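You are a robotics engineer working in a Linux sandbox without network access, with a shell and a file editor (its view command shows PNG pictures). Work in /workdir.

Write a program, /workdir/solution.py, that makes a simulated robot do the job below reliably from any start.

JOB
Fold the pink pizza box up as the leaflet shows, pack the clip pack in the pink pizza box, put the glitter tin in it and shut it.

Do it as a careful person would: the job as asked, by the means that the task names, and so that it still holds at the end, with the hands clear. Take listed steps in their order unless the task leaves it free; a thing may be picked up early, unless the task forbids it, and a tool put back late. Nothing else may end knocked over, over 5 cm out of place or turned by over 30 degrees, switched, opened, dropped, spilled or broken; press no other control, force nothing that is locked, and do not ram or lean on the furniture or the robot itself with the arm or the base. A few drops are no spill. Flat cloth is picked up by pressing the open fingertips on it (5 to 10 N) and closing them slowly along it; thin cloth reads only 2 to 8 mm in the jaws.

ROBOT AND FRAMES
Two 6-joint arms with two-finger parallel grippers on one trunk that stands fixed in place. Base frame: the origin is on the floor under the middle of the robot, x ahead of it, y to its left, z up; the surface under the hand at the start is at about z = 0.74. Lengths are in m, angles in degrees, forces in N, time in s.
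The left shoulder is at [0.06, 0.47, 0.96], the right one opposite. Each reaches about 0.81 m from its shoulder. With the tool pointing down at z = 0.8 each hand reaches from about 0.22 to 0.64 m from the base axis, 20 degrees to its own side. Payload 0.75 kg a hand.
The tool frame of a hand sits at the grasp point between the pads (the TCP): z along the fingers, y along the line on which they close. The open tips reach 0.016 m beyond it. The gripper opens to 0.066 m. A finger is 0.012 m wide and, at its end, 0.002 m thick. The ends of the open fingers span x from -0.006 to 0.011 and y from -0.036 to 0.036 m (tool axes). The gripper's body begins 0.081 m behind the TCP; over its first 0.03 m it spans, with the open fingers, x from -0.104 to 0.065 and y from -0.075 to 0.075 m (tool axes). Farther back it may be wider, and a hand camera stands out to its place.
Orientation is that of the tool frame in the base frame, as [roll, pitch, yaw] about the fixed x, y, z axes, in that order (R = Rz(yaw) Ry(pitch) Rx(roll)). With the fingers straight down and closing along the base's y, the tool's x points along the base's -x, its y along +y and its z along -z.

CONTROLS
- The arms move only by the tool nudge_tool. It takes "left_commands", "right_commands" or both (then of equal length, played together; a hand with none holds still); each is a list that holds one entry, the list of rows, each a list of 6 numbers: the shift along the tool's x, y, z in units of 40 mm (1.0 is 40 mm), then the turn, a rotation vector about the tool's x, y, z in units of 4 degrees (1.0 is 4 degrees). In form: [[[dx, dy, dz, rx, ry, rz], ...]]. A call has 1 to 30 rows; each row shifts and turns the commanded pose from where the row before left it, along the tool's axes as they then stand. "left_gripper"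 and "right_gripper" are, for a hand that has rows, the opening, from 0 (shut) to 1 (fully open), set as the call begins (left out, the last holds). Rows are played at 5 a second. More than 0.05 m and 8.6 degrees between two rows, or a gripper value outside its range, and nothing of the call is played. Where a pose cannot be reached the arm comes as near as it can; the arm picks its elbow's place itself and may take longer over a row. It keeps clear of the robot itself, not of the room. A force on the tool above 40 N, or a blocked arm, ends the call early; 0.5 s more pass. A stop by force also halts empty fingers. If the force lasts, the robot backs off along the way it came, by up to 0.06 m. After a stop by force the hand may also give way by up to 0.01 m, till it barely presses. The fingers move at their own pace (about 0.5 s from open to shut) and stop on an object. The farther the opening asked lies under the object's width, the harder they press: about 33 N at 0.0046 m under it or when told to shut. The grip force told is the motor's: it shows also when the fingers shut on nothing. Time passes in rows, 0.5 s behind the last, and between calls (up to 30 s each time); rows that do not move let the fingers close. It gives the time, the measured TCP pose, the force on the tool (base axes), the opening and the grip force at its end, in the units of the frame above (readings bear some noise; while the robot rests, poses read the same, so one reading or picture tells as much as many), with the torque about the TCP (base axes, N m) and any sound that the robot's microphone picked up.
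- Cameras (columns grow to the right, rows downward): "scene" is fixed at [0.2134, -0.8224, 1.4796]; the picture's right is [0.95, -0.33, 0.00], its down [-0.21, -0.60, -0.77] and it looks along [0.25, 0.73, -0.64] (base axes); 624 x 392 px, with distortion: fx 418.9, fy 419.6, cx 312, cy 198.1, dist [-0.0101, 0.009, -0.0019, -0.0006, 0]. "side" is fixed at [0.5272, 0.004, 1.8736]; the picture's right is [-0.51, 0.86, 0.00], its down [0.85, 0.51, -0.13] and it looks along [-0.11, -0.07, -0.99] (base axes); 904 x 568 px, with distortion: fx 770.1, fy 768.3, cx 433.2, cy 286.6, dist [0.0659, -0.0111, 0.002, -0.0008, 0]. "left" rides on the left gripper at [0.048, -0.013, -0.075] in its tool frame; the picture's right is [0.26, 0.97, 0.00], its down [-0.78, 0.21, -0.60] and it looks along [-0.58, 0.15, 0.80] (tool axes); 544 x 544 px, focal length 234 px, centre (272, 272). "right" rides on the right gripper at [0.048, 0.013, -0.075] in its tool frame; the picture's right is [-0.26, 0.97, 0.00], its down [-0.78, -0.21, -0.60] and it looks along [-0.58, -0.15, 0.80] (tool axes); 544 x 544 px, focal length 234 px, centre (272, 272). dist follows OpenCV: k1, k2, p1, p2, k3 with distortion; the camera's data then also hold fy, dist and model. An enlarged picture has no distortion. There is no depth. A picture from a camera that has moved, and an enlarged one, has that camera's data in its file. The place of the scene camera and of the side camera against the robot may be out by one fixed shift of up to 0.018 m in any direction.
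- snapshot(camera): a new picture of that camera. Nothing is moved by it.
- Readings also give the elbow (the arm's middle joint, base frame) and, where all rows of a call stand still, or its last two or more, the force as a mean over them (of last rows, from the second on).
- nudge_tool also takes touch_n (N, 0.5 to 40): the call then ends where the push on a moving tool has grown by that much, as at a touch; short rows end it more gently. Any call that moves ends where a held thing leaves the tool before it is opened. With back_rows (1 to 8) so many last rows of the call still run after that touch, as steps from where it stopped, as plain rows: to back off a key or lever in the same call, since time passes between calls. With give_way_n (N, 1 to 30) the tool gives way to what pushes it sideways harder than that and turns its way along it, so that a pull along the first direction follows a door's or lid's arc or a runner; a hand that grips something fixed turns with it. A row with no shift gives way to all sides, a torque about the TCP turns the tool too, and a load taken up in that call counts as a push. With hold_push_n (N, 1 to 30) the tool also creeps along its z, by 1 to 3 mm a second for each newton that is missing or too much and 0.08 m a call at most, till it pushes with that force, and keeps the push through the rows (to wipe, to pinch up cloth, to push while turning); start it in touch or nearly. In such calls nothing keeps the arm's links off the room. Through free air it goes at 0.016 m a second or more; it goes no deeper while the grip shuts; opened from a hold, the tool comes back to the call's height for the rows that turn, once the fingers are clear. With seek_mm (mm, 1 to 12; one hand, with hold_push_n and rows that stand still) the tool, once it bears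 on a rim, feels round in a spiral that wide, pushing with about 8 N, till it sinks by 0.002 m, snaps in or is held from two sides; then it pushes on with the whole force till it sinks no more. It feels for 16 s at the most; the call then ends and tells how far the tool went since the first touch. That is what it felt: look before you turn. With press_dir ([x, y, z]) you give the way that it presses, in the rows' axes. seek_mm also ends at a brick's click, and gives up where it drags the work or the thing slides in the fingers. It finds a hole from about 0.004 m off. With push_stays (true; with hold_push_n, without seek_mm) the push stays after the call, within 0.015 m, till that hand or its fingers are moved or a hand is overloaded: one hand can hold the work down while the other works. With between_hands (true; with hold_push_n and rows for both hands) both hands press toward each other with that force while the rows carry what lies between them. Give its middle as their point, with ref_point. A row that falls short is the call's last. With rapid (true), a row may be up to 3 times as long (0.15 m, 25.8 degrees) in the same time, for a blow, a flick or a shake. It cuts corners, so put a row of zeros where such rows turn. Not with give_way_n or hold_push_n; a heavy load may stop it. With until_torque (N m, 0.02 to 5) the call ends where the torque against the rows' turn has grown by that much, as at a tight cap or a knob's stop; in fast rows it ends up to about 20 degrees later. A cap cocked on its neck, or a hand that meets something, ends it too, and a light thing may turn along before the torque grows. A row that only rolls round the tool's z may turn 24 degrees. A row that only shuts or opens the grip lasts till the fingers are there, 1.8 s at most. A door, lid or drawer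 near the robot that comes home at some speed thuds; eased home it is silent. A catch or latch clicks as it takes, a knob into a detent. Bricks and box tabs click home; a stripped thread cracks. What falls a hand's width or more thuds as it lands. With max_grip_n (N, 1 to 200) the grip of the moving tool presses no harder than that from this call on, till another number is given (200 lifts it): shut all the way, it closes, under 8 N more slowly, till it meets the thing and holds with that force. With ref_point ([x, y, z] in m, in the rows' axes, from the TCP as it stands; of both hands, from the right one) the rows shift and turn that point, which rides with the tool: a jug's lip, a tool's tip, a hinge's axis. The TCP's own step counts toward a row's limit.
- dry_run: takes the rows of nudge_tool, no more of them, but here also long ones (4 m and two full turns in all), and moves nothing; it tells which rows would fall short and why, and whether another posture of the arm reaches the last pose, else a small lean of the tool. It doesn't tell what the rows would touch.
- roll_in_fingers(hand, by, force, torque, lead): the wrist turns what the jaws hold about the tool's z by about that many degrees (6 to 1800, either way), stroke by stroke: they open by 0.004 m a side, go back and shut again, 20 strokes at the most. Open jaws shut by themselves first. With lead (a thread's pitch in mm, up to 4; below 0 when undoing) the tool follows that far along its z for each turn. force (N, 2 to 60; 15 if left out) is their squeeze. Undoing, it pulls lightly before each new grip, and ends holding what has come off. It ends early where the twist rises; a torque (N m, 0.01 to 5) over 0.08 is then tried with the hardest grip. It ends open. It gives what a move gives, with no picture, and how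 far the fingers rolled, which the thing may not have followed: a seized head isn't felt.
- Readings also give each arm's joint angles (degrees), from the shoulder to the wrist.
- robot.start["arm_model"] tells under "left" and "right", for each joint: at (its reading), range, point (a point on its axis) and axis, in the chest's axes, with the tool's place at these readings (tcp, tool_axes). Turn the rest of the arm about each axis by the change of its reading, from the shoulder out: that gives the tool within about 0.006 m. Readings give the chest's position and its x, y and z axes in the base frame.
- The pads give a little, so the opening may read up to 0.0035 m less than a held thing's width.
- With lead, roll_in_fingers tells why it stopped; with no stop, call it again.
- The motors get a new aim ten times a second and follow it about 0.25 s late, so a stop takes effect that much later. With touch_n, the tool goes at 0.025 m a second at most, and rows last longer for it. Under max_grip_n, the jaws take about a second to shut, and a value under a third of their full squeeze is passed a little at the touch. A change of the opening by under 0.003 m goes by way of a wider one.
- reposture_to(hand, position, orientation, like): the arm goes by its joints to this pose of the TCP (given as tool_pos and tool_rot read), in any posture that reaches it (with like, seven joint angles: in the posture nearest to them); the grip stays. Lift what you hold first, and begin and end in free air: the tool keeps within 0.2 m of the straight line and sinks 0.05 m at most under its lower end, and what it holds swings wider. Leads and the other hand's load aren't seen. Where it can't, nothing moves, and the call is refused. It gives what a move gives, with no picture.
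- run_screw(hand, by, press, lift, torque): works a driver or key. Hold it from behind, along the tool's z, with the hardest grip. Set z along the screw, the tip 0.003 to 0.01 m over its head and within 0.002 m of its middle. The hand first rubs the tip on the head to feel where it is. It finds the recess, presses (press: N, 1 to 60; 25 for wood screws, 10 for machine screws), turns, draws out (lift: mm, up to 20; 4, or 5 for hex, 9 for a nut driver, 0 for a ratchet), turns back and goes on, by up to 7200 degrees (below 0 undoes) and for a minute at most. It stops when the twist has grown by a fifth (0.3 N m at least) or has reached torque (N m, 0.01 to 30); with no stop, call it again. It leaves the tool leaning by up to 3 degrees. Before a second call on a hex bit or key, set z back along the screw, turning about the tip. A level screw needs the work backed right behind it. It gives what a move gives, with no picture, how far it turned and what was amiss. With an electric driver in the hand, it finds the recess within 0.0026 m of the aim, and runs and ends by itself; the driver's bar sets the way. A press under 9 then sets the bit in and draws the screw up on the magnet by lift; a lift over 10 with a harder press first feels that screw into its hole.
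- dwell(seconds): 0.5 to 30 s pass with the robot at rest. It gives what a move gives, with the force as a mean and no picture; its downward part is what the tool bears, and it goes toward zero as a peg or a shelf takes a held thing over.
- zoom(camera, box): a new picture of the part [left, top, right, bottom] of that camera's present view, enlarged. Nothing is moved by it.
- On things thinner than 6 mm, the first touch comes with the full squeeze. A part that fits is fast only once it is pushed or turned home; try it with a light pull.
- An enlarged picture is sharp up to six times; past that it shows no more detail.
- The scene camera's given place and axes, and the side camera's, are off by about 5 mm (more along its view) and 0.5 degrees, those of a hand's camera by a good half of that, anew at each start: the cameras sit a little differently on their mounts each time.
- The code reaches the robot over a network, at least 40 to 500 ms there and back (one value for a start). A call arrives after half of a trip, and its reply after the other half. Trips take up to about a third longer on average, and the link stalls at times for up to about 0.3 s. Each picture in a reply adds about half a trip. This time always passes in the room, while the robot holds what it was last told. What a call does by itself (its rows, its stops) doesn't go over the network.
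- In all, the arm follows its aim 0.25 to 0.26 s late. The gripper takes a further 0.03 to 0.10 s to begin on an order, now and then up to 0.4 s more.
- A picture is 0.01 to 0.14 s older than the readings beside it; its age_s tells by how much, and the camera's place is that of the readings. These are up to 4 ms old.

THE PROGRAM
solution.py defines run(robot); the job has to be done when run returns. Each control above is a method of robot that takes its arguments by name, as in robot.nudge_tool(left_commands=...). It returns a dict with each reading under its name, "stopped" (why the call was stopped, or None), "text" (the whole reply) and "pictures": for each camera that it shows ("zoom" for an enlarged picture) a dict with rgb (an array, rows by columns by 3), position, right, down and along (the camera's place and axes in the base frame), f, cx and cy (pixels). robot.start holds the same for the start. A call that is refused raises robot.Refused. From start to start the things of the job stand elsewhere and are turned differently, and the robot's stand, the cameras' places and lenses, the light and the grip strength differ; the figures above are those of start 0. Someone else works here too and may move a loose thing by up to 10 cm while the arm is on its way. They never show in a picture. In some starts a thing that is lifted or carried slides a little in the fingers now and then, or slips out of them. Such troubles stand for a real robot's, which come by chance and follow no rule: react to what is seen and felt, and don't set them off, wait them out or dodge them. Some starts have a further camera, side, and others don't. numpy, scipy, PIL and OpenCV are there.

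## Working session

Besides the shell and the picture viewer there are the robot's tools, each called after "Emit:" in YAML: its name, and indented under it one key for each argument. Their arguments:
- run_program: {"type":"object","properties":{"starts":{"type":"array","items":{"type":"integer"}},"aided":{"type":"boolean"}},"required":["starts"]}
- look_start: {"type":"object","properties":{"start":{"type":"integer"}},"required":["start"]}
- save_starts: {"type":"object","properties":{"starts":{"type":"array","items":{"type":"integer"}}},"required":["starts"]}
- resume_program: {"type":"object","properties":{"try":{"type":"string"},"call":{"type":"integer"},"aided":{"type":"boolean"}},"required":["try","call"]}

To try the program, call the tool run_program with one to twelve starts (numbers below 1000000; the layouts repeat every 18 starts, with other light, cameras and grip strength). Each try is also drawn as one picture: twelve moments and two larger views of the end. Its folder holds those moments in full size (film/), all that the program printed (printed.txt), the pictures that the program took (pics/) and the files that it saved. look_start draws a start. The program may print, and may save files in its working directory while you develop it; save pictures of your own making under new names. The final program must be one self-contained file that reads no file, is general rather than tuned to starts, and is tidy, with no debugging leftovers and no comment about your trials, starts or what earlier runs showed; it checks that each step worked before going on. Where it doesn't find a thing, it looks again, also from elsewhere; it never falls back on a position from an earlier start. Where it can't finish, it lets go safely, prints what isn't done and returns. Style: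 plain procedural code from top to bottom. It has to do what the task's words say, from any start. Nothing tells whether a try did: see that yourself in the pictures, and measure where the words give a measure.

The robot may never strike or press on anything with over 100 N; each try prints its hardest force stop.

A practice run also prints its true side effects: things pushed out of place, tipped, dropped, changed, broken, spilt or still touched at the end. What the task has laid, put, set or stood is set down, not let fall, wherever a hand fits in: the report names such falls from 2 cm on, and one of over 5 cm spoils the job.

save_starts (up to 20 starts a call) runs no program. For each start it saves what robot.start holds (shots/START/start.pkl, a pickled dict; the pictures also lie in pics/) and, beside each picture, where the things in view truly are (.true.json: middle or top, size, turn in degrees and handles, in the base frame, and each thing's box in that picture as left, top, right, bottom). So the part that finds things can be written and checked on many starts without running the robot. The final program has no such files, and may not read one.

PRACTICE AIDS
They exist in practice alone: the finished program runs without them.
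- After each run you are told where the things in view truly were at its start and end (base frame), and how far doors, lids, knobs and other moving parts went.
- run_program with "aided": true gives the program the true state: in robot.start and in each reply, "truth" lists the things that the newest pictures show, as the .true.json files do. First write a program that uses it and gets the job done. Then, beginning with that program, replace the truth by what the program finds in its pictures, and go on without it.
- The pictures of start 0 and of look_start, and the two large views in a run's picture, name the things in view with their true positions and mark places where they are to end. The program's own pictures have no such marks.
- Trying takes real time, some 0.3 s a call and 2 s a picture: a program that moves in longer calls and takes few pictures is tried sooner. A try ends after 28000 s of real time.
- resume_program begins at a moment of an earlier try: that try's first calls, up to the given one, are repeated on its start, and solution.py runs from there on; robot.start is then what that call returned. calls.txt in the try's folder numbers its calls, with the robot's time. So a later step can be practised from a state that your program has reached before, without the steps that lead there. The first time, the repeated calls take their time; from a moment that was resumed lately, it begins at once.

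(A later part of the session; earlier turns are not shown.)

```bash
cd /workdir && cat src/arm.py
```

```text
"""Fold the pink pizza box, put the clip pack and the glitter tin in it, and shut it.

The hand cameras follow the box with a model of its panels and hinges. Card springs back, so each
crease is bent well past the angle at which it is to stay. Poses are pairs of fingertip position and
tool axes in the base frame; lengths are in m unless they are said to be in mm, angles in degrees.
"""
import cv2
import numpy as np
from scipy.optimize import least_squares
from scipy.spatial.transform import Rotation

HANDS = ('left', 'right')
SIDE = {'left': 1, 'right': -1}
JOINTS = [0, 1, 3, 4, 5, 6]
OPEN = 0.066
# Friction play (rad) and stiffness (N m / rad) of the soft joints.
DEADBAND = np.radians([0.10, 0.07, 0.38, 0.14, 0.17, 0.15])
STIFFNESS = np.array([80.0, 240.0, 260.0, 65.0, 110.0, 30.0])
TIP = np.array([0.0025, 0.0, 0.016])
EX, EY, EZ = np.eye(3)
NO_PUSH = np.zeros((1, 3))
ARM = {}
WORLD = {}


class Setback(Exception):
    """A step did not work out; the message says why."""


def other(hand):
    return 'right' if hand == 'left' else 'left'


def turn(vector):
    return cv2.Rodrigues(np.asarray(vector, float))[0]


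def turn_of(matrix):
    return Rotation.from_matrix(matrix).as_rotvec()


def about(axis, degrees):
    return turn(np.asarray(axis, float) * np.radians(degrees))


def unit(vector):
    vector = np.asarray(vector, float)
    return vector / np.linalg.norm(vector)


def cross(a, b):
    return np.stack([a[..., 1] * b[..., 2] - a[..., 2] * b[..., 1],
                     a[..., 2] * b[..., 0] - a[..., 0] * b[..., 2],
                     a[..., 0] * b[..., 1] - a[..., 1] * b[..., 0]], -1)


def chain(hand, q):
    """Pose of the fingertips, and axis and point of each joint, at joint angles q."""
    arm = ARM[hand]
    R, t, axes, points = np.eye(3), np.zeros(3), [], []
    for axis, point, angle in zip(arm['axes'], arm['points'], q - arm['at']):
        axes.append(R @ axis)
        points.append(R @ point + t)
        step = turn(axis * angle)
        t = t + R @ (point - step @ point)
        R = R @ step
    return R @ arm['tip'] + t, R @ arm['tool'], np.array(axes), np.array(points)


def solve_joints(hand, pose, seed):
    """Joint angles for a fingertip pose, and by how much they miss it."""
    q = seed.copy()
    for _ in range(40):
        p, R, axes, points = chain(hand, q)
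        miss = np.r_[pose[0] - p, 0.3 * turn_of(pose[1] @ R.T)]
        if np.abs(miss).max() < 2e-6:
            break
        J = np.vstack([cross(axes, p - points).T, 0.3 * axes.T])
        step = np.linalg.solve(J.T @ J + 1e-6 * np.eye(6), J.T @ miss)
        stuck = np.clip(q + step * 1e-3, *ARM[hand]['limits']) == q
        if stuck.any():
            J = J * ~stuck
            step = np.linalg.solve(J.T @ J + 1e-3 * np.eye(6), J.T @ miss)
            if np.abs(step).max() < 1e-4:
                break
        q = np.clip(q + step * min(1, 0.3 / (np.abs(step).max() + 1e-12)), *ARM[hand]['limits'])
    return q, np.abs(miss).max()


def take_readings(reply):
    WORLD['clicked'] = WORLD['clicked'] or any('heard' in part and 'click' in part for part in reply['text'].split('\n'))
    for hand in HANDS:
        R = Rotation.from_euler('xyz', reply[hand + '_tool_rot'], degrees=True).as_matrix()
        read = np.radians(np.array(reply[hand + '_joint angles'])[JOINTS])
        fine, _ = solve_joints(hand, (np.array(reply[hand + '_tool_pos']) + R @ TIP, R), read)
        ARM[hand]['q'] = fine if np.abs(fine - read).max() < 0.004 else read
        ARM[hand]['width'] = reply[hand + '_gripper_width']
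        ARM[hand]['force'] = np.array(reply.get(hand + '_mean force', reply[hand + '_force']))


def set_up(robot):
    WORLD.update(robot=robot, clicked=False, overloads=0)
    chest = np.array(robot.start['chest position'])
    for hand in HANDS:
        model = robot.start['arm_model'][hand]
        axes = np.array(model['axis'])[JOINTS]
        tool = Rotation.from_matrix(np.array(model['tool_axes']).T).as_matrix()
        limits = np.radians(np.array(model['range'])[JOINTS].T + [[4], [-4]])
        limits[0, 2] = np.radians(24)
        ARM[hand] = {'at': np.radians(np.array(model['at'])[JOINTS]), 'tool': tool, 'limits': limits,
                     'axes': axes / np.linalg.norm(axes, axis=1)[:, None],
                     'points': np.array(model['point'])[JOINTS] + chest,
                     'tip': np.array(model['tcp']) + chest + tool @ TIP,
                     'offset': np.zeros(6), 'mount': np.zeros(6), 'foot': np.zeros(6), 'lean': np.zeros(6),
                     'push': np.zeros(3), 'grip': OPEN, 'holds': None, 'way down': []}
    take_readings(robot.start)
    for hand in HANDS:
        ARM[hand]['aim'] = ARM[hand]['q'].copy()
        ARM[hand]['sent'] = ARM[hand]['q'].copy()


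def true_pose(hand, q=None):
    """Calibrated fingertip pose at joint readings q (the present ones if left out)."""
    arm = ARM[hand]
    p, R = chain(hand, (arm['q'] if q is None else q) + arm['offset'])[:2]
    F, foot = turn(arm['foot'][3:]), arm['points'][1]
    return F @ (p - foot) + foot + arm['foot'][:3], F @ R


def joints_for(hand, pose, seed):
    """Joint readings at which the fingertips truly have this pose, and the miss."""
    arm = ARM[hand]
    F, foot = turn(arm['foot'][3:]), arm['points'][1]
    q, miss = solve_joints(hand, (F.T @ (pose[0] - arm['foot'][:3] - foot) + foot, F.T @ pose[1]), seed + arm['offset'])
    return q - arm['offset'], miss


def aimed(hand):
    return true_pose(hand, ARM[hand]['aim'])


def jump(hand, q):
    """Go to q by the joints; this also fixes the robot's commanded pose to a known one."""
    (p, R), robot = chain(hand, q)[:2], WORLD['robot']
    try:
        reply = robot.reposture_to(hand=hand, position=(p - R @ TIP).tolist(), like=np.insert(np.degrees(q), 2, 0.0).tolist(),
                                   orientation=Rotation.from_matrix(R).as_euler('xyz', degrees=True).tolist())
    except robot.Refused as refusal:
        raise Setback(str(refusal))
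    take_readings(reply)
    ARM[hand].update(aim=q.copy(), sent=q.copy(), lean=np.zeros(6), push=np.zeros(3))
    if reply['stopped']:
        start_afresh(hand)
        raise Setback('the %s hand met something on its way' % hand)


def order_for(hand, q, push):
    """The joint command that brings the arm to q, against its sag and friction, and makes the tips push."""
    arm = ARM[hand]
    p, _, axes, points = chain(hand, q)
    masses = ((0.8, (points[1] + points[2]) / 2, 2), (0.7, (points[2] + points[4]) / 2, 3),
              (0.9, 0.65 * points[4] + 0.35 * p, 3))
    weight = np.zeros(6)
    for mass, centre, joints in masses:
        weight[1:joints] += cross(axes, centre - points)[1:joints, 2] * mass * -9.8
    load = cross(axes, p - points) @ push
    band = DEADBAND + np.radians([0, 0.095 * abs(weight[1] + 0.5 * load[1]), 0, 0, 0, 0])
    arm['lean'] = np.clip(arm['lean'] + 6 * (q - arm['aim']) / band, -1, 1)
    arm['aim'] = q
    band[1:3] /= 1 + (push[2] / 16) ** 4
    return q + arm['lean'] * band - np.radians(0.13) * weight + load / STIFFNESS


def start_afresh(hand):
    """After a stop the robot holds the hand where it is."""
    ARM[hand].update(aim=ARM[hand]['q'].copy(), lean=np.zeros(6), push=np.zeros(3))
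    ARM[hand]['sent'] = order_for(hand, ARM[hand]['aim'], np.zeros(3))


def rows_between(hand, q, q2):
    """As few rows for nudge_tool as lead from one joint command to another."""
    for parts in range(1, 99):
        poses = [chain(hand, mark)[:2] for mark in np.linspace(q, q2, parts + 1)]
        rows = np.array([np.r_[R.T @ (p2 - R2 @ TIP - p + R @ TIP) / 0.04, np.degrees(turn_of(R.T @ R2)) / 4]
                         for (p, R), (p2, R2) in zip(poses, poses[1:])])
        if np.linalg.norm(rows[:, :3], axis=1).max() < 1.15 and np.linalg.norm(rows[:, 3:], axis=1).max() < 2.14:
            break
    return rows.tolist()


def play(hand, path, grip=None, rest=0, push=None, **options):
    """Play a joint path; push is the force of the tips at its end, or one force for each entry. False if it was cut short."""
    robot, arm, before, rows = WORLD['robot'], ARM[hand], dict(ARM[hand]), []
    forces = np.array(arm['push'] if push is None else push, float)
    if forces.ndim == 1:
        forces = np.linspace(arm['push'], forces, len(path) + 1)[1:]
    for k in range(len(path) + rest):
        order = order_for(hand, path[min(k, len(path) - 1)], forces[min(k, len(forces) - 1)])
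        rows += rows_between(hand, arm['sent'], order)
        arm.update(sent=order, push=forces[-1])
    if grip is not None:
        grip = float(np.clip(grip, 0, OPEN))
        if abs(grip - arm['grip']) > 0.0032 or grip > arm['width'] + 0.005:
            arm['grip'], options[hand + '_gripper'] = grip, grip / OPEN
    for first in range(0, len(rows), 30):
        try:
            reply = robot.nudge_tool(**{hand + '_commands': [rows[first:first + 30]]}, **options)
        except robot.Refused as refusal:
            arm.update(before)
            raise Setback(str(refusal))
        options.pop(hand + '_gripper', None)
        take_readings(reply)
        if reply['stopped'] or 'out of reach' in reply['text']:
            start_afresh(hand)
            if reply['stopped']:
                WORLD['overloads'] += 'force' in reply['stopped']
                aim, force = ARM[other(hand)]['aim'], ARM[other(hand)]['push']
                start_afresh(other(hand))
                if force.any():
                    play(other(hand), [aim], push=force)
            return False
    return True


def line(hand, poses, step, twist):
    """Joint path along straight lines through fingertip poses."""
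    q, (p, R), path = ARM[hand]['aim'], aimed(hand), []
    for p2, R2 in poses:
        spin = turn_of(R2 @ R.T)
        count = int(np.ceil(max(1, np.linalg.norm(p2 - p) / step, np.degrees(np.linalg.norm(spin)) / twist) - 1e-3))
        for k in range(1, count + 1):
            q, miss = joints_for(hand, (p + (p2 - p) * k / count, turn(spin * k / count) @ R), q)
            if miss > 0.015:
                raise Setback('the %s hand cannot get there' % hand)
            path.append(q)
        p, R = p2, R2
    return path


def move(hand, poses, step=0.02, twist=6.0, **options):
    return play(hand, line(hand, poses, step, twist), **options)


def follow(hand, poses, forces, **options):
    """One row for each pose, with the tips pushing as given."""
    return play(hand, line(hand, poses, 1, 90), push=np.array(forces), **options)


def posture(hand, pose):
    """Joint angles for a pose with the elbow up and the wrist not flipped, or None."""
    out = radial(hand, pose[0])
    for roll in (0, -100, 100):
        seed = np.radians([-SIDE[hand] * np.degrees(np.arctan2(out[1], out[0])), 25, 85, 0, 55, roll])
        q, miss = joints_for(hand, pose, seed)
        if miss < 0.001 and abs(q[3]) < np.radians(110):
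            return q
    return None


def ease(hand, poses):
    """How well the arm gets through these poses: 1 when far from a stretched elbow or straight wrist, under 0 not at all."""
    q, worst = posture(hand, poses[0]), 1.0
    if q is None:
        return -9.0
    for pose in poses:
        before = q
        q, miss = joints_for(hand, pose, q)
        if miss > 0.001 or q[4] * before[4] < 0:
            return -5.0
        angles = np.degrees(q)
        worst = min(worst, (abs(angles[4]) - 4) / 14, (angles[2] - 24) / 12, (66 - angles[1]) / 6,
                    (168 - max(abs(angles[3]), abs(angles[5]))) / 15)
    return worst


def tool_axes(pointing, camera_side):
    """Tool orientation from the way the fingers point and the side on which the camera sits."""
    z = unit(pointing)
    x = unit(camera_side - z * (z @ camera_side))
    return np.column_stack([x, np.cross(z, x), z])


def radial(hand, point):
    return unit((np.asarray(point) - ARM[hand]['points'][1]) * [1, 1, 0])


def leaning(hand, point, tilt, roll=0.0, skew=0.0):
    """Orientation with the fingers down, tilted away from the shoulder and rolled about themselves."""
    out = about(EZ, skew) @ radial(hand, point)
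    R = tool_axes(out * np.sin(np.radians(tilt)) - EZ * np.cos(np.radians(tilt)), -out)
    return R @ about(EZ, roll)
```

```bash
cd /workdir && cat src/box.py
```

```text
TABLE = 0.74
SIGNS = {'far': 1, 'near': -1}


def mirrored(points, side):
    return [(side * u, v) for u, v in points]


def both_halves(points):
    return points + mirrored(points, -1)[::-1]


# The blank in mm: u runs away from the robot, v toward the front wall. Parent, hinge point, hinge axis, outline.
PANELS = {
    'base': (None, None, None, both_halves([(101.5, -106.5), (101.5, 106.5)])),
    'front': ('base', (0, 106.5), (1, 0), both_halves([(101.5, 106.5), (103, 114), (103, 155.7)])),
    'top': ('front', (0, 155.7), (1, 0), both_halves([(99, 155.7), (99, 162.4)])),
    'inner': ('top', (0, 162.4), (1, 0),
              both_halves([(99, 162.4), (96, 209.5), (73, 209.5), (71, 212.5), (41, 212.5), (39, 209.5)])),
    'back': ('base', (0, -106.5), (-1, 0), both_halves([(102, -155.8), (102, -106.5)])),
    'lid': ('back', (0, -155.8), (-1, 0), both_halves([(98, -359), (98, -155.8)])),
    'flap': ('lid', (0, -359), (-1, 0), both_halves([(81, -400.5), (93, -359)]))}
for NAME, SIGN in SIGNS.items():
    PANELS[NAME] = ('base', (SIGN * 101.5, 0), (0, -SIGN),
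                    mirrored([(101.5, -103.2), (150.7, -103.2), (150.7, 103.2), (101.5, 103.2)], SIGN))
    PANELS[NAME + ' front ear'] = (NAME, (0, 103.2), (1, 0),
                                   mirrored([(104.5, 103.2), (149, 103.2), (149, 143.5), (139, 163), (104.5, 163)], SIGN))
    PANELS[NAME + ' back ear'] = (NAME, (0, -103.2), (-1, 0),
                                  mirrored([(104.5, -103.2), (104.5, -159.5), (139, -159.5), (149, -139), (149, -103.2)], SIGN))
    PANELS[NAME + ' wing'] = ('lid', (SIGN * 97, 0), (0, -SIGN),
                              mirrored([(98, -162), (98, -352), (138.5, -337), (138.5, -207), (131, -191), (122, -178),
                                        (113, -168.5), (106, -163.5)], SIGN))
HINGES = list(PANELS)[1:]
# Where the middle of the base lies (x, y, heading in rad) and how far each hinge is bent, as last seen.
BOX = {'pose': np.zeros(3), 'angles': dict.fromkeys(HINGES, 0.0)}


def way(u, v, z):
    """A direction of the box in the base frame."""
    return turn([0, 0, BOX['pose'][2]]) @ np.array([u, v, z], float)


def at(u, v, z):
    """A point given in mm from the middle of the box, in the base frame."""
    return way(u, v, z) / 1000 + [BOX['pose'][0], BOX['pose'][1], TABLE]


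def frames(pose, angles):
    """For each panel, the matrix and offset that take a point of the flat blank (mm) to the base frame."""
    found = {'base': (turn([0, 0, pose[2]]) / 1000, np.array([pose[0], pose[1], TABLE]))}
    for name, (parent, point, axis, _) in PANELS.items():
        if parent:
            (M, t), hinge, R = found[parent], np.r_[point, 1.5], about(np.r_[axis, 0], angles.get(name, 0))
            found[name] = (M @ R, t + M @ (hinge - R @ hinge))
    return found


def on(panel, point, changes=None):
    """Where a point of the flat blank is, with the hinges as last seen but for these changes."""
    M, t = frames(BOX['pose'], {**BOX['angles'], **(changes or {})})[panel]
    return M @ np.array(point, float) + t


def box_height():
    return max(on(name, (u, v, 1.5))[2] for name, panel in PANELS.items() for u, v in panel[3]) - TABLE


def carried(pose, goal):
    """Where a pose comes to lie when it moves with the box to a new place."""
    spin = turn([0, 0, goal[2] - BOX['pose'][2]])
    return spin @ (pose[0] - at(0, 0, 0)) + [goal[0], goal[1], TABLE], spin @ pose[1]
```

```bash
cd /workdir && cat src/see.py
```

```text
def card_shapes():
    """Each panel as a convex solid (planes, and which of them are pink) and as points along its outline (mm)."""
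    outlines = {name: np.array(panel[3], np.float32) for name, panel in PANELS.items()}
    solids, borders = {}, {}

    def sides(outline):
        sense = np.sign(cv2.contourArea(outline, True))
        return [(a, b, sense * unit([b[1] - a[1], a[0] - b[0], 0])) for a, b in zip(outline, np.roll(outline, -1, 0))]

    for name, outline in outlines.items():
        planes, points = [(0, 0, 1, 3, True), (0, 0, -1, 0, True)], []
        for a, b, out in sides(cv2.convexHull(outline[outline[:, 1] < 211])[:, 0]):
            beyond = tuple(map(float, (a + b) / 2 + out[:2] * 0.5))
            hinge = any(cv2.pointPolygonTest(outlines[other], beyond, False) > 0 for other in outlines if other != name)
            planes.append((*out, out[:2] @ a, hinge))
        for a, b, _ in sides(outline):
            length = np.linalg.norm(b - a)
            if length > 8:
                points += [(*(a + (b - a) * s / length), 0, *(b - a) / length, 0) for s in np.linspace(3, length - 3, int(length / 6) + 1)]
        solids[name], borders[name] = np.array(planes, float), np.array(points, float)
    return solids, borders


SOLIDS, BORDERS = card_shapes()


def camera_pose(hand, shot):
    """Calibrated place and axes (right, down and along, as columns) of the camera that took a picture."""
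    (p, R), (p2, R2), mount = chain(hand, shot['q'])[:2], true_pose(hand, shot['q']), ARM[hand]['mount']
    axes = np.column_stack([shot[key] for key in ('right', 'down', 'along')])
    return p2 + R2 @ (R.T @ (shot['position'] - p) + mount[:3]), R2 @ turn(mount[3:]) @ R.T @ axes


def develop(hand, picture):
    """A picture with its camera's pose and three layers: pinkness, brightness and what the black arms hide."""
    shot = dict(picture, q=ARM[hand]['q'].copy(), hand=hand)
    rgb = cv2.GaussianBlur(np.asarray(picture['rgb'], np.float32), (0, 0), 0.6)
    pink, light = rgb @ np.float32([0.6, -1, 0.4]), rgb.mean(2) + 10
    dark = np.uint8((light < 0.42 * np.percentile(light, 75)) & (pink < 0.12 * light))
    hidden = cv2.dilate(cv2.morphologyEx(dark, cv2.MORPH_OPEN, np.ones((7, 7))), np.ones((3, 3)))
    shot.update(layers=np.dstack([pink, light, 1 - np.float32(hidden)]), camera=camera_pose(hand, shot))
    return shot


def take_picture(hand):
    return develop(hand, WORLD['robot'].snapshot(camera=hand)['pictures'][hand])


def project(shot, camera, points):
    seen = (points - camera[0]) @ camera[1]
    return shot['f'] * seen[..., :2] / np.maximum(seen[..., 2:], 1e-4) + [shot['cx'] - 0.5, shot['cy'] - 0.5]


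def sample(image, pixels):
    return cv2.remap(image, np.float32(pixels.clip(-9, 9999)), None, cv2.INTER_LINEAR)


def cast(placed, origin, rays):
    """How far each ray goes till it meets the card, and whether it meets pink there and not a cut edge."""
    depth, pink = np.full(len(rays), np.inf), np.zeros(len(rays), bool)
    for name, (M, t) in placed.items():
        normals = SOLIDS[name][:, :3] @ M.T * 1e6
        slope = normals @ rays.T + 1e-9
        reach = (SOLIDS[name][:, 3] - normals @ (origin - t))[:, None] / slope
        entries = np.where(slope < 0, reach, -np.inf)
        first = entries.max(0)
        hit = (first > 0) & (first < np.minimum(depth, np.where(slope > 0, reach, np.inf).min(0)))
        depth[hit], pink[hit] = first[hit], SOLIDS[name][entries[:, hit].argmax(0), 4] > 0
    return depth, pink


def outline_in(shot, camera, placed, names):
    """Points where pink card should end in a picture: their panel, flat place, pixel and the way out of the pink."""
    panel, flat, points, alongs = [], [], [], []
    for name in names:
        M, t = placed[name]
        for level in (0, 3):
            panel.append(np.full(len(BORDERS[name]), list(PANELS).index(name)))
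            flat.append(BORDERS[name][:, :3] + [0, 0, level])
            points.append(flat[-1] @ M.T + t)
            alongs.append(BORDERS[name][:, 3:] @ M.T)
    panel, flat, points, alongs = map(np.concatenate, (panel, flat, points, alongs))
    pixels = project(shot, camera, points)
    keep = sample(shot['layers'], pixels[None])[0, :, 2] > 0.99
    panel, flat, points, alongs, pixels = panel[keep], flat[keep], points[keep], alongs[keep], pixels[keep]
    normals = (project(shot, camera, points + alongs) - pixels)[:, ::-1] * [1, -1]
    normals /= np.linalg.norm(normals, axis=1)[:, None] + 1e-12
    probes = np.vstack([pixels + normals * k - [shot['cx'] - 0.5, shot['cy'] - 0.5] for k in (-2.2, -0.4, 0.4, 2.2)])
    depth, pink = cast(placed, camera[0], np.c_[probes / shot['f'], np.ones(len(probes))] @ camera[1].T)
    depth, pink = depth.reshape(4, -1), pink.reshape(4, -1)
    keep = ((np.abs(depth[1:3].min(0) - (points - camera[0]) @ camera[1][:, 2]) < 0.006)
            & (pink[0] == pink[1]) & (pink[1] != pink[2]) & (pink[2] == pink[3]))
    return panel[keep], flat[keep], pixels[keep], (normals * np.where(pink[0], 1, -1)[:, None])[keep]


def find_edges(shot, pixels, normals, span):
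    """Along each normal, the offset of the best step from pink to anything else, and whether there is one."""
    if not len(pixels):
        return np.zeros(0), np.zeros(0, bool)
    offsets = np.arange(-span - 3, span + 3.1, 0.5)
    pink, light, clear = np.moveaxis(sample(shot['layers'], pixels[:, None] + normals[:, None] * offsets[:, None]), 2, 0)
    tint = pink / (light + 1)
    inside, outside = tint[:, 1:-11], np.minimum(tint[:, 9:-3], tint[:, 11:-1])
    fall = pink[:, 4:-8] - pink[:, 8:-4]
    good = (inside > 0.045) & (outside < np.minimum(0.6 * inside, 0.14)) & (clear[:, 12:] > 0.5) & (fall > 0.2 * pink[:, 1:-11])
    best = np.argmax(good * fall / (1 + (offsets[6:-6] / span) ** 2), 1).clip(1, fall.shape[1] - 2)
    before, peak, after = (fall[np.arange(len(best)), best + k] for k in (-1, 0, 1))
    fine = np.clip((before - after) / np.minimum(before - 2 * peak + after, -1e-3), -2, 2) / 4
    return offsets[6:-6][best] + fine, good[np.arange(len(best)), best]


def fit(shot, pose, angles, spread, spans, start=None, skip=()):
    """Match the box to a picture. The unknowns are changes of its pose (3), of the camera (6) and of the hinges."""
    def state(x):
        changed = {name: angles[name] + change for name, change in zip(HINGES, x[9:])}
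        return pose + x[:3], changed, (shot['camera'][0] + x[3:6], turn(x[6:9]) @ shot['camera'][1])

    def pixels_at(x):
        here, changed, camera = state(x)
        M, t = (np.array(part)[panel] for part in zip(*frames(here, changed).values()))
        return project(shot, camera, np.einsum('nij,nj->ni', M, flat) + t)

    x = np.zeros(len(spread)) if start is None else start.copy()
    for span in spans:
        here, changed, camera = state(x)
        panel, flat, pixels, normals = outline_in(shot, camera, frames(here, changed), [n for n in PANELS if n not in skip])
        offsets, found = find_edges(shot, pixels, normals, span)
        J = np.column_stack([((pixels_at(x + step * 1e-3) - pixels) * normals).sum(1) * 1e3 for step in np.diag(spread)])
        change = np.zeros(len(x))
        for scale in np.geomspace(span / 2, max(0.6, span / 6), 8):
            weights = found / (1 + ((offsets - J @ change) / scale) ** 2) ** 2 / max(1.5, span / 2) ** 2
            H = (J.T * weights) @ J + np.eye(len(x))
            change = np.linalg.solve(H, (J.T * weights) @ offsets - x / spread)
        x += change * spread
    matched = found & (np.abs(offsets - J @ change) < 1.5)
    here, changed, camera = state(x)
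    return {'x': x, 'pose': here, 'angles': changed, 'camera': camera, 'covariance': np.linalg.inv(H) * np.outer(spread, spread),
            'matched': np.bincount(panel[matched], minlength=len(PANELS)), 'expected': np.bincount(panel, minlength=len(PANELS))}


def family(name):
    """A panel and all that hang on it."""
    return [name] + [member for child in PANELS if PANELS[child][0] == name for member in family(child)]


def best_guess(shot, seen, guesses):
    """Of several settings of some hinges, the one at which what hangs on them matches the picture best."""
    names, scores = sorted({member for name in guesses[0] for member in family(name)}), []
    for guess in guesses:
        placed = frames(seen['pose'], {**seen['angles'], **guess})
        offsets, found = find_edges(shot, *outline_in(shot, seen['camera'], placed, names)[2:], 4)
        scores.append(np.sum(found / (1 + (offsets / 2) ** 2) - 0.3))
    return guesses[int(np.argmax(scores))]


def track(shot, groups, slack):
    """Fit the box as last seen to a picture; each group holds guesses for hinges that may have moved."""
    angles, loose = dict(BOX['angles']), [name for guesses in groups for name in guesses[0]]
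    spread = np.r_[slack, slack, 4 * slack, [0.0007] * 3, [0.003] * 3,
                   [8 if name in loose else 2 if abs(angles[name]) > 3 else 0.4 for name in HINGES]]
    wide, skip = 8 + 1500 * slack, [member for name in loose for member in family(name)]
    best = None
    for spans in ((wide, wide / 2, 5), (5, 3), (2 * wide, wide, wide / 2, 5)):
        seen = fit(shot, BOX['pose'], angles, spread, spans, skip=skip if best is None or len(spans) == 2 else ())
        for guesses in groups:
            for name, angle in best_guess(shot, seen, guesses).items():
                angles[name] = seen['angles'][name] = angle
                seen['x'][9 + HINGES.index(name)] = 0
        seen = fit(shot, BOX['pose'], angles, spread, (8, 5, 3, 3), start=seen['x'])
        seen['share'] = seen['matched'].sum() / (seen['expected'].sum() + 5)
        if best is None or seen['share'] > best['share']:
            best = seen
        if best['share'] > 0.85:
            break
    return best


def update_box(shot, groups, slack):
    """Take over what a picture shows of the box. True if it fits the model and shows the first group's hinge."""
    seen = track(shot, groups, slack)
    if seen['share'] < 0.65 or seen['matched'].sum() < 40:
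        return False
    clear = [name for name, doubt in zip(HINGES, np.sqrt(np.diag(seen['covariance']))[9:]) if doubt < 4]
    BOX['pose'] = seen['pose']
    BOX['angles'].update({name: seen['angles'][name] for name in clear})
    return not groups or next(iter(groups[0][0])) in clear


def swing(name, low, high):
    """A group of guesses for one hinge."""
    return [{name: angle} for angle in range(low, high + 1, 6)]


def plane(xs, ys, height):
    return np.stack(np.meshgrid(xs, ys, [TABLE + height]), -1)[:, :, 0]


def search(shots):
    """Coarse pose of the box anywhere on the table: where its shape covers the pink best."""
    xs, ys, reach = np.arange(-0.4, 1.25, 0.006), np.arange(-1.1, 0.9, 0.006), np.arange(-75, 76) * 0.006
    votes = 0
    for shot in shots:
        pink, light, clear = np.moveaxis(sample(shot['layers'], project(shot, shot['camera'], plane(xs, ys, 0))), 2, 0)
        votes = votes + np.clip(pink / (light + 1) * 20 - 1.5, -1, 1) * clear / len(shots)
    pose, origin = BOX['pose'], shots[0]['camera'][0]
    for _ in range(2):
        rays = (plane(reach, reach, 0).reshape(-1, 3) @ turn([0, 0, pose[2]]).T + [pose[0], pose[1], 0]) - origin
        shape = np.float32(np.isfinite(cast(frames(pose, BOX['angles']), origin, rays)[0])).reshape(len(reach), -1)
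        shape = 2 * shape - cv2.dilate(shape, np.ones((11, 11)))
        found = []
        for yaw in range(-90, 91, 3):
            turned = cv2.warpAffine(shape, cv2.getRotationMatrix2D((75, 75), -yaw, 1), shape.shape)
            _, score, _, (i, j) = cv2.minMaxLoc(cv2.matchTemplate(votes, turned, cv2.TM_CCORR))
            found.append((score, xs[i + 75], ys[j + 75], np.radians(yaw)))
        pose = np.array(max(found)[1:])
    return pose


def calibrate(shots):
    """Fit each arm's joint offsets, its camera's mount and the blank's pose to pictures of the flat blank.

    Gives the number of pictures that agree with the result, for the hand that has fewer of them."""
    spread, measured = np.r_[[1e-6] * 3, [0.02] * 3, [0.1] * 3, [1e-3] * 14], []
    for shot in shots:
        shot['camera'] = camera_pose(shot['hand'], shot)
        seen = fit(shot, BOX['pose'], BOX['angles'], spread, (45, 30, 20, 12, 8, 5, 3, 3))
        if seen['matched'].sum() > max(60, 0.7 * seen['expected'].sum()):
            noise = seen['covariance'][3:9, 3:9] * 0.05 + np.diag([0.0004] * 3 + [0.001] * 3) ** 2
            measured.append((shot, seen['camera'], np.linalg.inv(np.linalg.cholesky(noise))))
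    if len(measured) < 6:
        return 0
    prior = np.r_[np.tile(np.repeat([0.03, 0.003, 0.005, 0.002, 0.003], [6, 3, 3, 3, 3]), 2), 0.05, 0.05, 0.1]

    def misfit(x):
        for hand, part in zip(HANDS, np.split(x[:36] * prior[:36], 2)):
            ARM[hand].update(offset=part[:6], mount=part[6:12], foot=part[12:])
        shift, spin, errors = np.r_[x[36:38] * prior[36:38], 0], turn([0, 0, x[38] * prior[38]]), [x]
        for shot, (position, axes), weight in measured:
            p, R = camera_pose(shot['hand'], shot)
            errors.append(weight @ np.r_[p - at(0, 0, 0) - shift - spin @ (position - at(0, 0, 0)), turn_of(R @ (spin @ axes).T)])
        return np.hstack(errors)

    x = least_squares(misfit, np.zeros(39), loss='soft_l1', f_scale=2).x
    errors = np.sqrt(np.mean(misfit(x)[39:].reshape(-1, 6) ** 2, 1))
    BOX['pose'] = BOX['pose'] + x[36:] * prior[36:]
    return min(sum(error < 2 and shot['hand'] == hand for error, (shot, _, _) in zip(errors, measured)) for hand in HANDS)


# Half the size of its top (mm), and its print as discs: place along the thing, radius and colour.
GOODS = {'clip pack': ((55, 25), [(0, 70, (205, 222, 212)), (-17.5, 12.5, (155, 125, 200)), (11, 12.5, (230, 232, 228)),
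                                  (39.5, 12.5, (220, 118, 152))]),
         'glitter tin': ((26, 26), [(0, 25, (225, 180, 200)), (7, 8.5, (205, 70, 120))])}


def tints(rgb):
    return np.float32(rgb) @ np.float32([[0, 1, 0], [0.9, -1.5, 0.6], [-1, 0, 1]]).T


def drawing(name, yaw, pitch):
    """What a thing's top looks like from above, and the part of the drawing that it and its rim fill."""
    (length, width), discs = GOODS[name]
    reach = np.arange(-(length + 10) // pitch, (length + 10) // pitch + 1) * pitch
    along, across = np.moveaxis((np.stack(np.meshgrid(reach, reach, [0]), -1)[:, :, 0] @ about(EZ, yaw))[..., :2], 2, 0)
    image = np.full(along.shape + (3,), 95.0)
    for place, radius, colour in discs:
        inside = np.minimum(radius - np.hypot(along - place, across), np.minimum(length - np.abs(along), width - np.abs(across)))
        image += np.clip(inside / pitch / 1.5 + 0.5, 0, 1)[..., None] * (colour - image)
    rim = (np.abs(along) < length + 3) & (np.abs(across) < width + 3) & (np.hypot(along, across) < discs[0][1] + 3)
    return tints(image), np.float32(rim)


def find_good(shot, name, centre, radius):
    """The middle and the heading of a thing that lies within this radius of a point, or None."""
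    yaws = np.arange(0, 360, 8 if name == 'clip pack' else 30)
    for pitch in (3, 1):
        reach = np.arange(-radius - 0.07, radius + 0.07, pitch / 1000)
        pixels = project(shot, shot['camera'], plane(centre[0] + reach, centre[1] + reach, 0.0235))
        top, found = tints(sample(shot['rgb'], pixels)), []
        for yaw in yaws:
            image, rim = drawing(name, yaw, pitch)
            image = (image - np.average(image, (0, 1), np.dstack([rim] * 3))) * rim[..., None]
            sums, squares = (cv2.filter2D(layer, -1, rim) for layer in (top, (top ** 2).sum(2)))
            match = sum(cv2.filter2D(top[..., k], -1, image[..., k]) for k in range(3))
            power = np.abs(squares - (sums ** 2).sum(2) / rim.sum()) + 300 * rim.sum()
            _, score, _, (i, j) = cv2.minMaxLoc(match / np.sqrt(power * (image ** 2).sum()))
            found.append((score, centre[0] + reach[i], centre[1] + reach[j], yaw))
        score, *centre, yaw = max(found)
        radius, yaws = 0.006, yaw + (yaws[1] - yaws[0]) * np.linspace(-1, 1, 11)
    return (np.r_[centre, TABLE], yaw) if score > 0.6 else None
```

```bash
cd /workdir && sed -n 1,320p src/moves.py
```

```text
# Balls that cover the gripper's body, cameras and wrist: x, y, z from the fingertips and radius.
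BULK = np.array([[0, 60, -102, 27], [0, -60, -102, 27], [0, 0, -90, 38], [42, 0, -100, 28], [-65, 0, -132, 33],
                 [-103, 0, -132, 33], [-5, 0, -160, 48], [0, 0, -216, 48], [0, 0, -45, 36]]) / 1000
# Tilt and roll of the hand, for one view of the box after the other.
BOX_VIEWS = [(27, 0), (15, 70), (15, -70), (35, 110), (35, -110)]


def room(hand, pose):
    """The least gap between the hand's body and the other hand, the table or the robot's stand."""
    mine, theirs, radii = *(BULK[:, :3] @ R.T + p for p, R in (pose, aimed(other(hand)))), BULK[:, 3]
    between = np.linalg.norm(mine[:, None] - theirs, axis=2) - radii[:, None] - radii
    stand = np.maximum(mine[:, 0] - 0.168, mine[:, 2] - 0.9) - radii
    return min(between.min() - 0.015, stand.min(), (mine[:-1, 2] - radii[:-1]).min() - TABLE + 0.01)


def easiest(hand, choices, shared=None, least=-1.0):
    """Of several lists of poses, each with a cost, the one that suits the arm best."""
    best, chosen = least, None
    for poses, cost in sorted(choices, key=lambda choice: choice[1]):
        score = min(1, min(room(hand, pose) for pose in poses[:shared]) / 0.015) - cost
        if score > best:
            score = min(score, ease(hand, poses[::max(1, len(poses) // 4)] + poses[-1:]) - cost)
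        if score > best:
            best, chosen = score, poses
    if chosen is None:
        raise Setback('the %s hand cannot reach its work' % hand)
    return chosen


def lifted(pose, height):
    return np.array([pose[0][0], pose[0][1], max(pose[0][2], TABLE + height)]), pose[1]


def shifted(pose, shift):
    return pose[0] + shift, pose[1]


def is_over(hand, pose, distance, angle):
    p, R = aimed(hand)
    return np.linalg.norm((p - pose[0])[:2]) < distance and np.degrees(np.linalg.norm(turn_of(R.T @ pose[1]))) < angle


def from_shoulder(hand, point):
    return np.linalg.norm((point - ARM[hand]['points'][1])[:2])


def tip_down(R):
    """How far the lowest corner of the fingertips lies under their middle."""
    return 0.001 * abs(R[2, 2]) + 0.005 * abs(R[2, 0]) + 0.002 * abs(R[2, 1])


def rise(hand, height):
    """Take the load off the tips and lift them to this height over the table."""
    for _ in range(3):
        if aimed(hand)[0][2] < TABLE + height - 0.005:
            top = lifted(aimed(hand), height)
            poses = [shifted(top, -radial(hand, top[0]) * back) for back in (0, 0.01, 0.02, 0.04, 0.07)]
            top = next((pose for pose in poses if joints_for(hand, pose, ARM[hand]['aim'])[1] < 0.0005), poses[-1])
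            move(hand, [top], step=0.025, push=NO_PUSH)


def fly(hand, pose, height=0.11):
    """Bring the hand through free air to this height over a pose."""
    rise(hand, height)
    q = posture(hand, lifted(pose, height))
    if q is None:
        raise Setback('the %s hand cannot reach its work' % hand)
    jump(hand, q)


def open_jaws(hand):
    if ARM[hand]['width'] < OPEN - 0.006:
        move(hand, [aimed(hand)], grip=OPEN, max_grip_n=200)


def release(hand, height=0.11):
    """Set down what the hand holds, let go of it and lift the hand clear."""
    arm = ARM[hand]
    if arm['way down']:
        move(hand, arm['way down'], step=0.015)
    if arm['width'] > arm['grip'] + 0.001:
        pose = aimed(hand)
        move(hand, [pose], grip=0.03 if arm['holds'] == 'front' else OPEN, max_grip_n=200, push=NO_PUSH)
        move(hand, [shifted(pose, -pose[1][:, 2] * 0.035)])
    arm.update({'holds': None, 'way down': []})
    rise(hand, height)


def park(hand):
    release(hand)
    point = np.array([0.33, SIDE[hand] * 0.3 - 0.1, TABLE + 0.18])
    fly(hand, (point, leaning(hand, point, 15)), max(0.11, box_height() + 0.07))


def look(hand, u, v, *groups, here=False):
    """See how the box lies about this point of it: from where the hand is if asked, then from one view after the other."""
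    before, shots, height = BOX['pose'], [], max(0.178, box_height() + 0.08)
    for view in [None] * here + BOX_VIEWS:
        if view:
            R = leaning(hand, at(u, v, 0), *view)
            pose = (at(u, v, 0) + R[:, 2] * height / R[2, 2], R)
            if ease(hand, [pose]) < -1 or room(hand, pose) < -0.01:
                continue
            if not is_over(hand, pose, 0.012, 5) or aimed(hand)[0][2] < pose[0][2] - 0.01:
                fly(hand, pose, height - 0.06)
        open_jaws(hand)
        shots.append(take_picture(hand))
        if update_box(shots[-1], groups, 0.005):
            break
    else:
        if shots:
            BOX['pose'] = search(shots)
        if not any(update_box(shot, groups, 0.01) for shot in shots):
            BOX['pose'] = before
            raise Setback('the box is not seen clearly')
    if np.linalg.norm((BOX['pose'] - before) * [1, 1, 0.2]) > 0.035 and ARM[other(hand)]['holds']:
        raise Setback('the box has moved')


def stand_on(hand, point, R, force):
    """Press the open fingertips on flat card or on the table."""
    pose = (point + EZ * tip_down(R), R)
    fly(hand, pose)
    ARM[hand]['holds'] = 'floor'
    move(hand, [shifted(pose, EZ * 0.015), shifted(pose, EZ * 0.005), pose], step=0.03, grip=OPEN, max_grip_n=200)
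    move(hand, [pose], push=[0, 0, -0.5 * force])
    move(hand, [pose], push=[0, 0, -np.clip(1.5 * force + 3 - ARM[hand]['force'][2], 0.2 * force, force + 4)])
    if true_pose(hand)[0][2] > pose[0][2] + 0.015:
        raise Setback('the %s hand came down on something else' % hand)


def pin(hand, v, lean):
    """Hold the blank still with the open fingertips, the hand leaning out of the other one's way."""
    choices = [([(at(u, v, 3), leaning(hand, at(u, v, 3), tilt, 0, skew))], abs(skew + SIDE[hand] * 25) / 200 + abs(tilt - lean) / 100 + u / 200)
               for u in (0, 25, 50) for tilt in (25, 35, 45) for skew in (0, 25, -25)]
    stand_on(hand, *easiest(hand, choices)[0], 22)


def wall_grasps(wall):
    """Ways of taking an upright wall between the fingers from above, each with a cost."""
    if wall == 'front':
        return [((at(u, 103.2, 30), tool_axes(way(tilt, 0, -1), way(side, 0, 0))), tilt + abs(u) / 200)
                for u in (0, -30) for tilt in (0, 0.15, 0.3, 0.45) for side in (1, -1)]
    angle = np.radians(BOX['angles'][wall])
    point = at(SIGNS[wall] * (101.5 + max(0, 49 * np.cos(angle) - 12)), -35, min(32, 49 * np.sin(angle) - 14))
    return [((point, tool_axes(way(0, tilt, -1), way(0, -1, 0))), abs(tilt - 0.6)) for tilt in (0.7, 0.6, 0.45, 0.3)]


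def check_hold(hand):
    thin, thick = {'near': (1, 5), 'far': (1, 5), 'front': (6, 13)}.get(ARM[hand]['holds'], (43, 57))
    if not thin < 1000 * ARM[hand]['width'] < thick:
        raise Setback('the %s hand has no hold on the %s' % (hand, ARM[hand]['holds']))


def hold_wall(hand, wall, press, *goals):
    """Hold the box by a wall, slide it to the first of these poses and press it on the table there."""
    if ARM[hand]['holds'] != wall:
        release(hand, 0.09)
        pose = easiest(hand, [([pose] + [carried(pose, goal) for goal in goals], cost) for pose, cost in wall_grasps(wall)])[0]
        fly(hand, pose, 0.09)
        move(hand, [shifted(pose, -pose[1][:, 2] * 0.035), pose], grip=0.05, max_grip_n=200)
        ARM[hand]['holds'] = wall
        move(hand, [pose], grip=0, max_grip_n=30, rest=2)
    check_hold(hand)
    pose = carried(aimed(hand), goals[0])
    if not is_over(hand, pose, 0.006, 2):
        move(hand, [pose], twist=4, push=NO_PUSH, rest=1)
        BOX['pose'] = np.array(goals[0], float)
        check_hold(hand)
    move(hand, [aimed(hand)], push=[0, 0, -press])


# Creasing a flat-lying flap: one fingertip stands on the card while the other one carries the flap's edge up and over.

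TOP_ROLL = 40.0
# Squeeze, inward pull and by how much the jaws aim under the flap's length, for one try at a flat flap after the other.
WALL_PINCHES = [(10, 10, 0.003), (8, 12, 0.003), (12, None, 0.009)]
WING_PINCHES = [(12, None, 0.009), (6, 10, 0.003), (12, None, 0.009), (10, 0, 0.003), (8, 12, 0.003)]


def jaws(inner, out, R, roll, width):
    """Pose with the inner fingertip at a point and the tool rolled about it, so that the outer fingertip lifts."""
    spin = about(cross(out, EZ), roll)
    return inner + spin @ out * width / 2, spin @ R


def stroke_plan(length, rest, inset, goal):
    """Flap angle, roll and opening, degree by degree, while the outer finger carries a flap's edge round its hinge."""
    steps, depth = [], length * np.sin(np.radians(rest))
    for angle in np.arange(rest, goal + 1):
        x, z = inset + length * np.cos(np.radians(angle)), length * np.sin(np.radians(angle))
        roll = np.degrees(np.arctan2(z, x) - np.arcsin(min(1, depth / np.hypot(x, z))))
        roll = min(TOP_ROLL, max(roll, TOP_ROLL * (angle - rest) / max(100 - rest, 35), steps[-1][1] if steps else 0))
        width = x * np.cos(np.radians(roll)) + z * np.sin(np.radians(roll))
        if width < 0.002:
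            break
        if angle - roll > 90:
            width = inset * np.sin(np.radians(angle)) / np.sin(np.radians(angle - roll))
        steps.append((angle, roll, width))
        if roll == TOP_ROLL and angle < 84:
            break
    return np.array(steps)


def stroke_tool(hand, inner, out, steps):
    """The tool's orientation, as upright as the arm's reach allows, for a stroke."""
    along, choices = cross(EZ, out), []
    some = [(0, 0, 0), (0, -2, steps[0, 2])] + list(steps[::8]) + [steps[-1]]
    for tilt in (0, 0.08, -0.08, 0.15, -0.15, 0.3, -0.3, 0.45, -0.45):
        for side in (1, -1):
            R = tool_axes(along * tilt - EZ, along * side)
            choices.append(([jaws(inner, out, R, roll, width) for _, roll, width in some],
                            abs(tilt) * (3 if steps[0, 0] < 5 else 1) + 0.2 * (R[:, 0] @ aimed(hand)[1][:, 0] < 0)))
    return easiest(hand, choices, least=0.3 if steps[0, 0] > 50 else -1)[0][1]


def bear(hand, inner, out, R, width, force):
    """Stand the inner fingertip on the card; gives the push to ask for so that it presses with this force."""
    move(hand, [jaws(inner + EZ * height, out, R, -2, width) for height in (0.052, 0.012)], step=0.022, twist=7.5,
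         grip=width, max_grip_n=200)
    move(hand, [jaws(inner + EZ * height, out, R, -2, width) for height in (0.005, 0.001, 0, 0)], push=np.outer([0, 0, -8, -15], EZ))
    if true_pose(hand)[0][2] > inner[2] + 0.015:
        raise Setback('the %s hand came down on the flap' % hand)
    return float(np.clip(18 + force - ARM[hand]['force'][2], 8, force + 5))


def first_stroke(hand, hinge, out, R, length, force, squeeze, pull, short):
    """Pinch a flap that lies flat on the table by its edge, and lift it."""
    inset = 0.007 if pull is None else 0.012
    inner, width = hinge - out * inset + EZ * (0.003 + tip_down(R)), inset + length
    press = bear(hand, inner, out, R, min(OPEN, width + 0.009), force)
    if pull is None:
        move(hand, [jaws(inner, out, R, -2, width + 0.009)], push=[0, 0, -press])
        move(hand, [jaws(inner, out, R, -2, width)], grip=width - 0.016, max_grip_n=squeeze, rest=2)
        rolls, pull = [-4.4, -4.4, -1.4], 0
    else:
        inner, width, rolls = inner + out * 0.002, width - 0.002, []
        follow(hand, [jaws(inner, out, R, roll, width) for roll in (-2, -2, -4.2, -4.2, -2.4, -2.4)],
               [-EZ * press - out * pull * part for part in (0, 0, 0, 0.4, 0.8, 1)], grip=width - 0.001)
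    follow(hand, [jaws(inner, out, R, roll, width - 0.002) for roll in rolls + list(np.linspace(0, 33, 7)[1:])],
           [-EZ * press - out * pull], grip=length - short, max_grip_n=squeeze)
    ease_off(hand, inner, out, R)


def stroke(hand, inner, out, R, steps, force):
    """Bend a flap that already stands off the table farther, by rolling the hand and closing the jaws."""
    press = bear(hand, inner, out, R, min(OPEN, steps[0, 2] + 0.009), force)
    if move(hand, [jaws(inner, out, R, -2, steps[0, 2])], grip=steps[0, 2] - (0.016 if steps[0, 0] < 12 else 0.008),
            push=[0, 0, -press], max_grip_n=12, rest=2):
        shift, done = max(ARM[hand]['width'] - steps[0, 2] - 0.002, -0.005), 0
        rolled = int(np.argmax(steps[:, 1] > steps[-1, 1] - 0.1))
        for end in np.linspace(rolled, len(steps) - 1, 1 + int(np.ceil((len(steps) - rolled - 4) / 28))).astype(int):
            rows = np.linspace(done, end, 3 if done else 7).astype(int)[1:]
            poses, width = [jaws(inner, out, R, steps[k, 1], steps[k, 2] + shift) for k in rows], steps[end, 2] + shift
            if not move(hand, poses, twist=8.4, grip=min(ARM[hand]['grip'], width - 0.006), max_grip_n=15):
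                break
            if ARM[hand]['width'] > width + 0.005:
                break
            done = end
    ease_off(hand, inner, out, R)


def ease_off(hand, inner, out, R):
    """Take the load off the rolled fingers, open them and lift them clear."""
    roll, width = np.degrees(np.arcsin(true_pose(hand)[1][:, 2] @ out)), ARM[hand]['width']
    count = 1 + int((OPEN - width) / np.interp(from_shoulder(hand, inner), [0.3, 0.45], [0.02, OPEN]))
    inner = inner + EZ * 0.002
    move(hand, [jaws(inner, out, R, roll, width)], push=[0, 0, -8], max_grip_n=6)
    for part in np.arange(1, count + 1) / count:
        opening = width + (OPEN - width) * part
        move(hand, [jaws(inner, out, R, roll * (1 - 0.4 * part), opening)], step=0.04, twist=8.4, grip=opening)
    for _ in range(2):
        if move(hand, [jaws(inner + EZ * 0.006, out, R, roll * 0.4, OPEN), jaws(inner + EZ * 0.048, out, R, 0, OPEN)],
                step=0.03, twist=8.4, push=NO_PUSH, grip=OPEN, max_grip_n=200):
            break
    rise(hand, 0.13)


def crease(hand, name, spot, goal, bend, pinches):
    """Bend a flap, stroke by stroke, until it stays at the goal angle. False if it stands, but is out of reach."""
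    point, axis, outline = PANELS[name][1:]
    outward = np.array([-axis[1], axis[0]])
    length, place = max((np.array(outline) - point) @ outward) / 1000, np.array(point) + spot * np.abs(axis)
    force, pinched = np.interp(from_shoulder(hand, at(*place, 0)), [0.25, 0.45], [24, 29]), 0
    for count in range(18):
        rest, out, overloads = max(0, BOX['angles'][name]), way(*outward, 0), WORLD['overloads']
        if rest > goal:
            return True
        flat = rest < (5 if count % 3 else 9)
        inset = 0.009 if flat else min(0.058 - length * np.cos(np.radians(rest)), length + 0.002)
        steps = stroke_plan(length, 0, inset, 38) if flat else stroke_plan(length, rest, inset, min(176, bend))
        try:
            R = stroke_tool(hand, at(*place, 3) - out * inset, out, steps)
        except Setback:
            if rest < 50:
                raise
            return False
        if not count or not is_over(hand, (at(*place, 0), R), 0.06, 25):
            fly(hand, (at(*place, 0), R), 0.13)
        if count and flat:
            first_stroke(hand, at(*place, 0), out, R, length, force, *pinches[pinched % len(pinches)])
            pinched += 1
        elif count:
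            stroke(hand, at(*place, 3) - out * inset + EZ * tip_down(R), out, R, steps, force - 4 * (rest > 12))
            bend += 4 * (rest > 55)
        force = max(21, force - 2 * (WORLD['overloads'] > overloads))
        look(hand, *place, swing(name, 0, 108), *[swing(ear, -60, 0) for ear in family(name)[1:] if rest > 25], here=True)
    raise Setback('the %s does not stay up' % name)


def against(point, normal, R, depth):
    """Pose at which the shut fingers touch a point from behind the normal, this far up from their tips."""
    n = unit(R.T @ normal * [1, 1, 0])
    reach = abs(n[1]) * (0.002 + 0.41 * depth) + abs(n[0]) * (0.005 + (0.2 if n[0] > 0 else 0.38) * depth)
    return point + R @ (EZ * depth - n * reach), R


def fold_ear(hand, side, end, bend):
```

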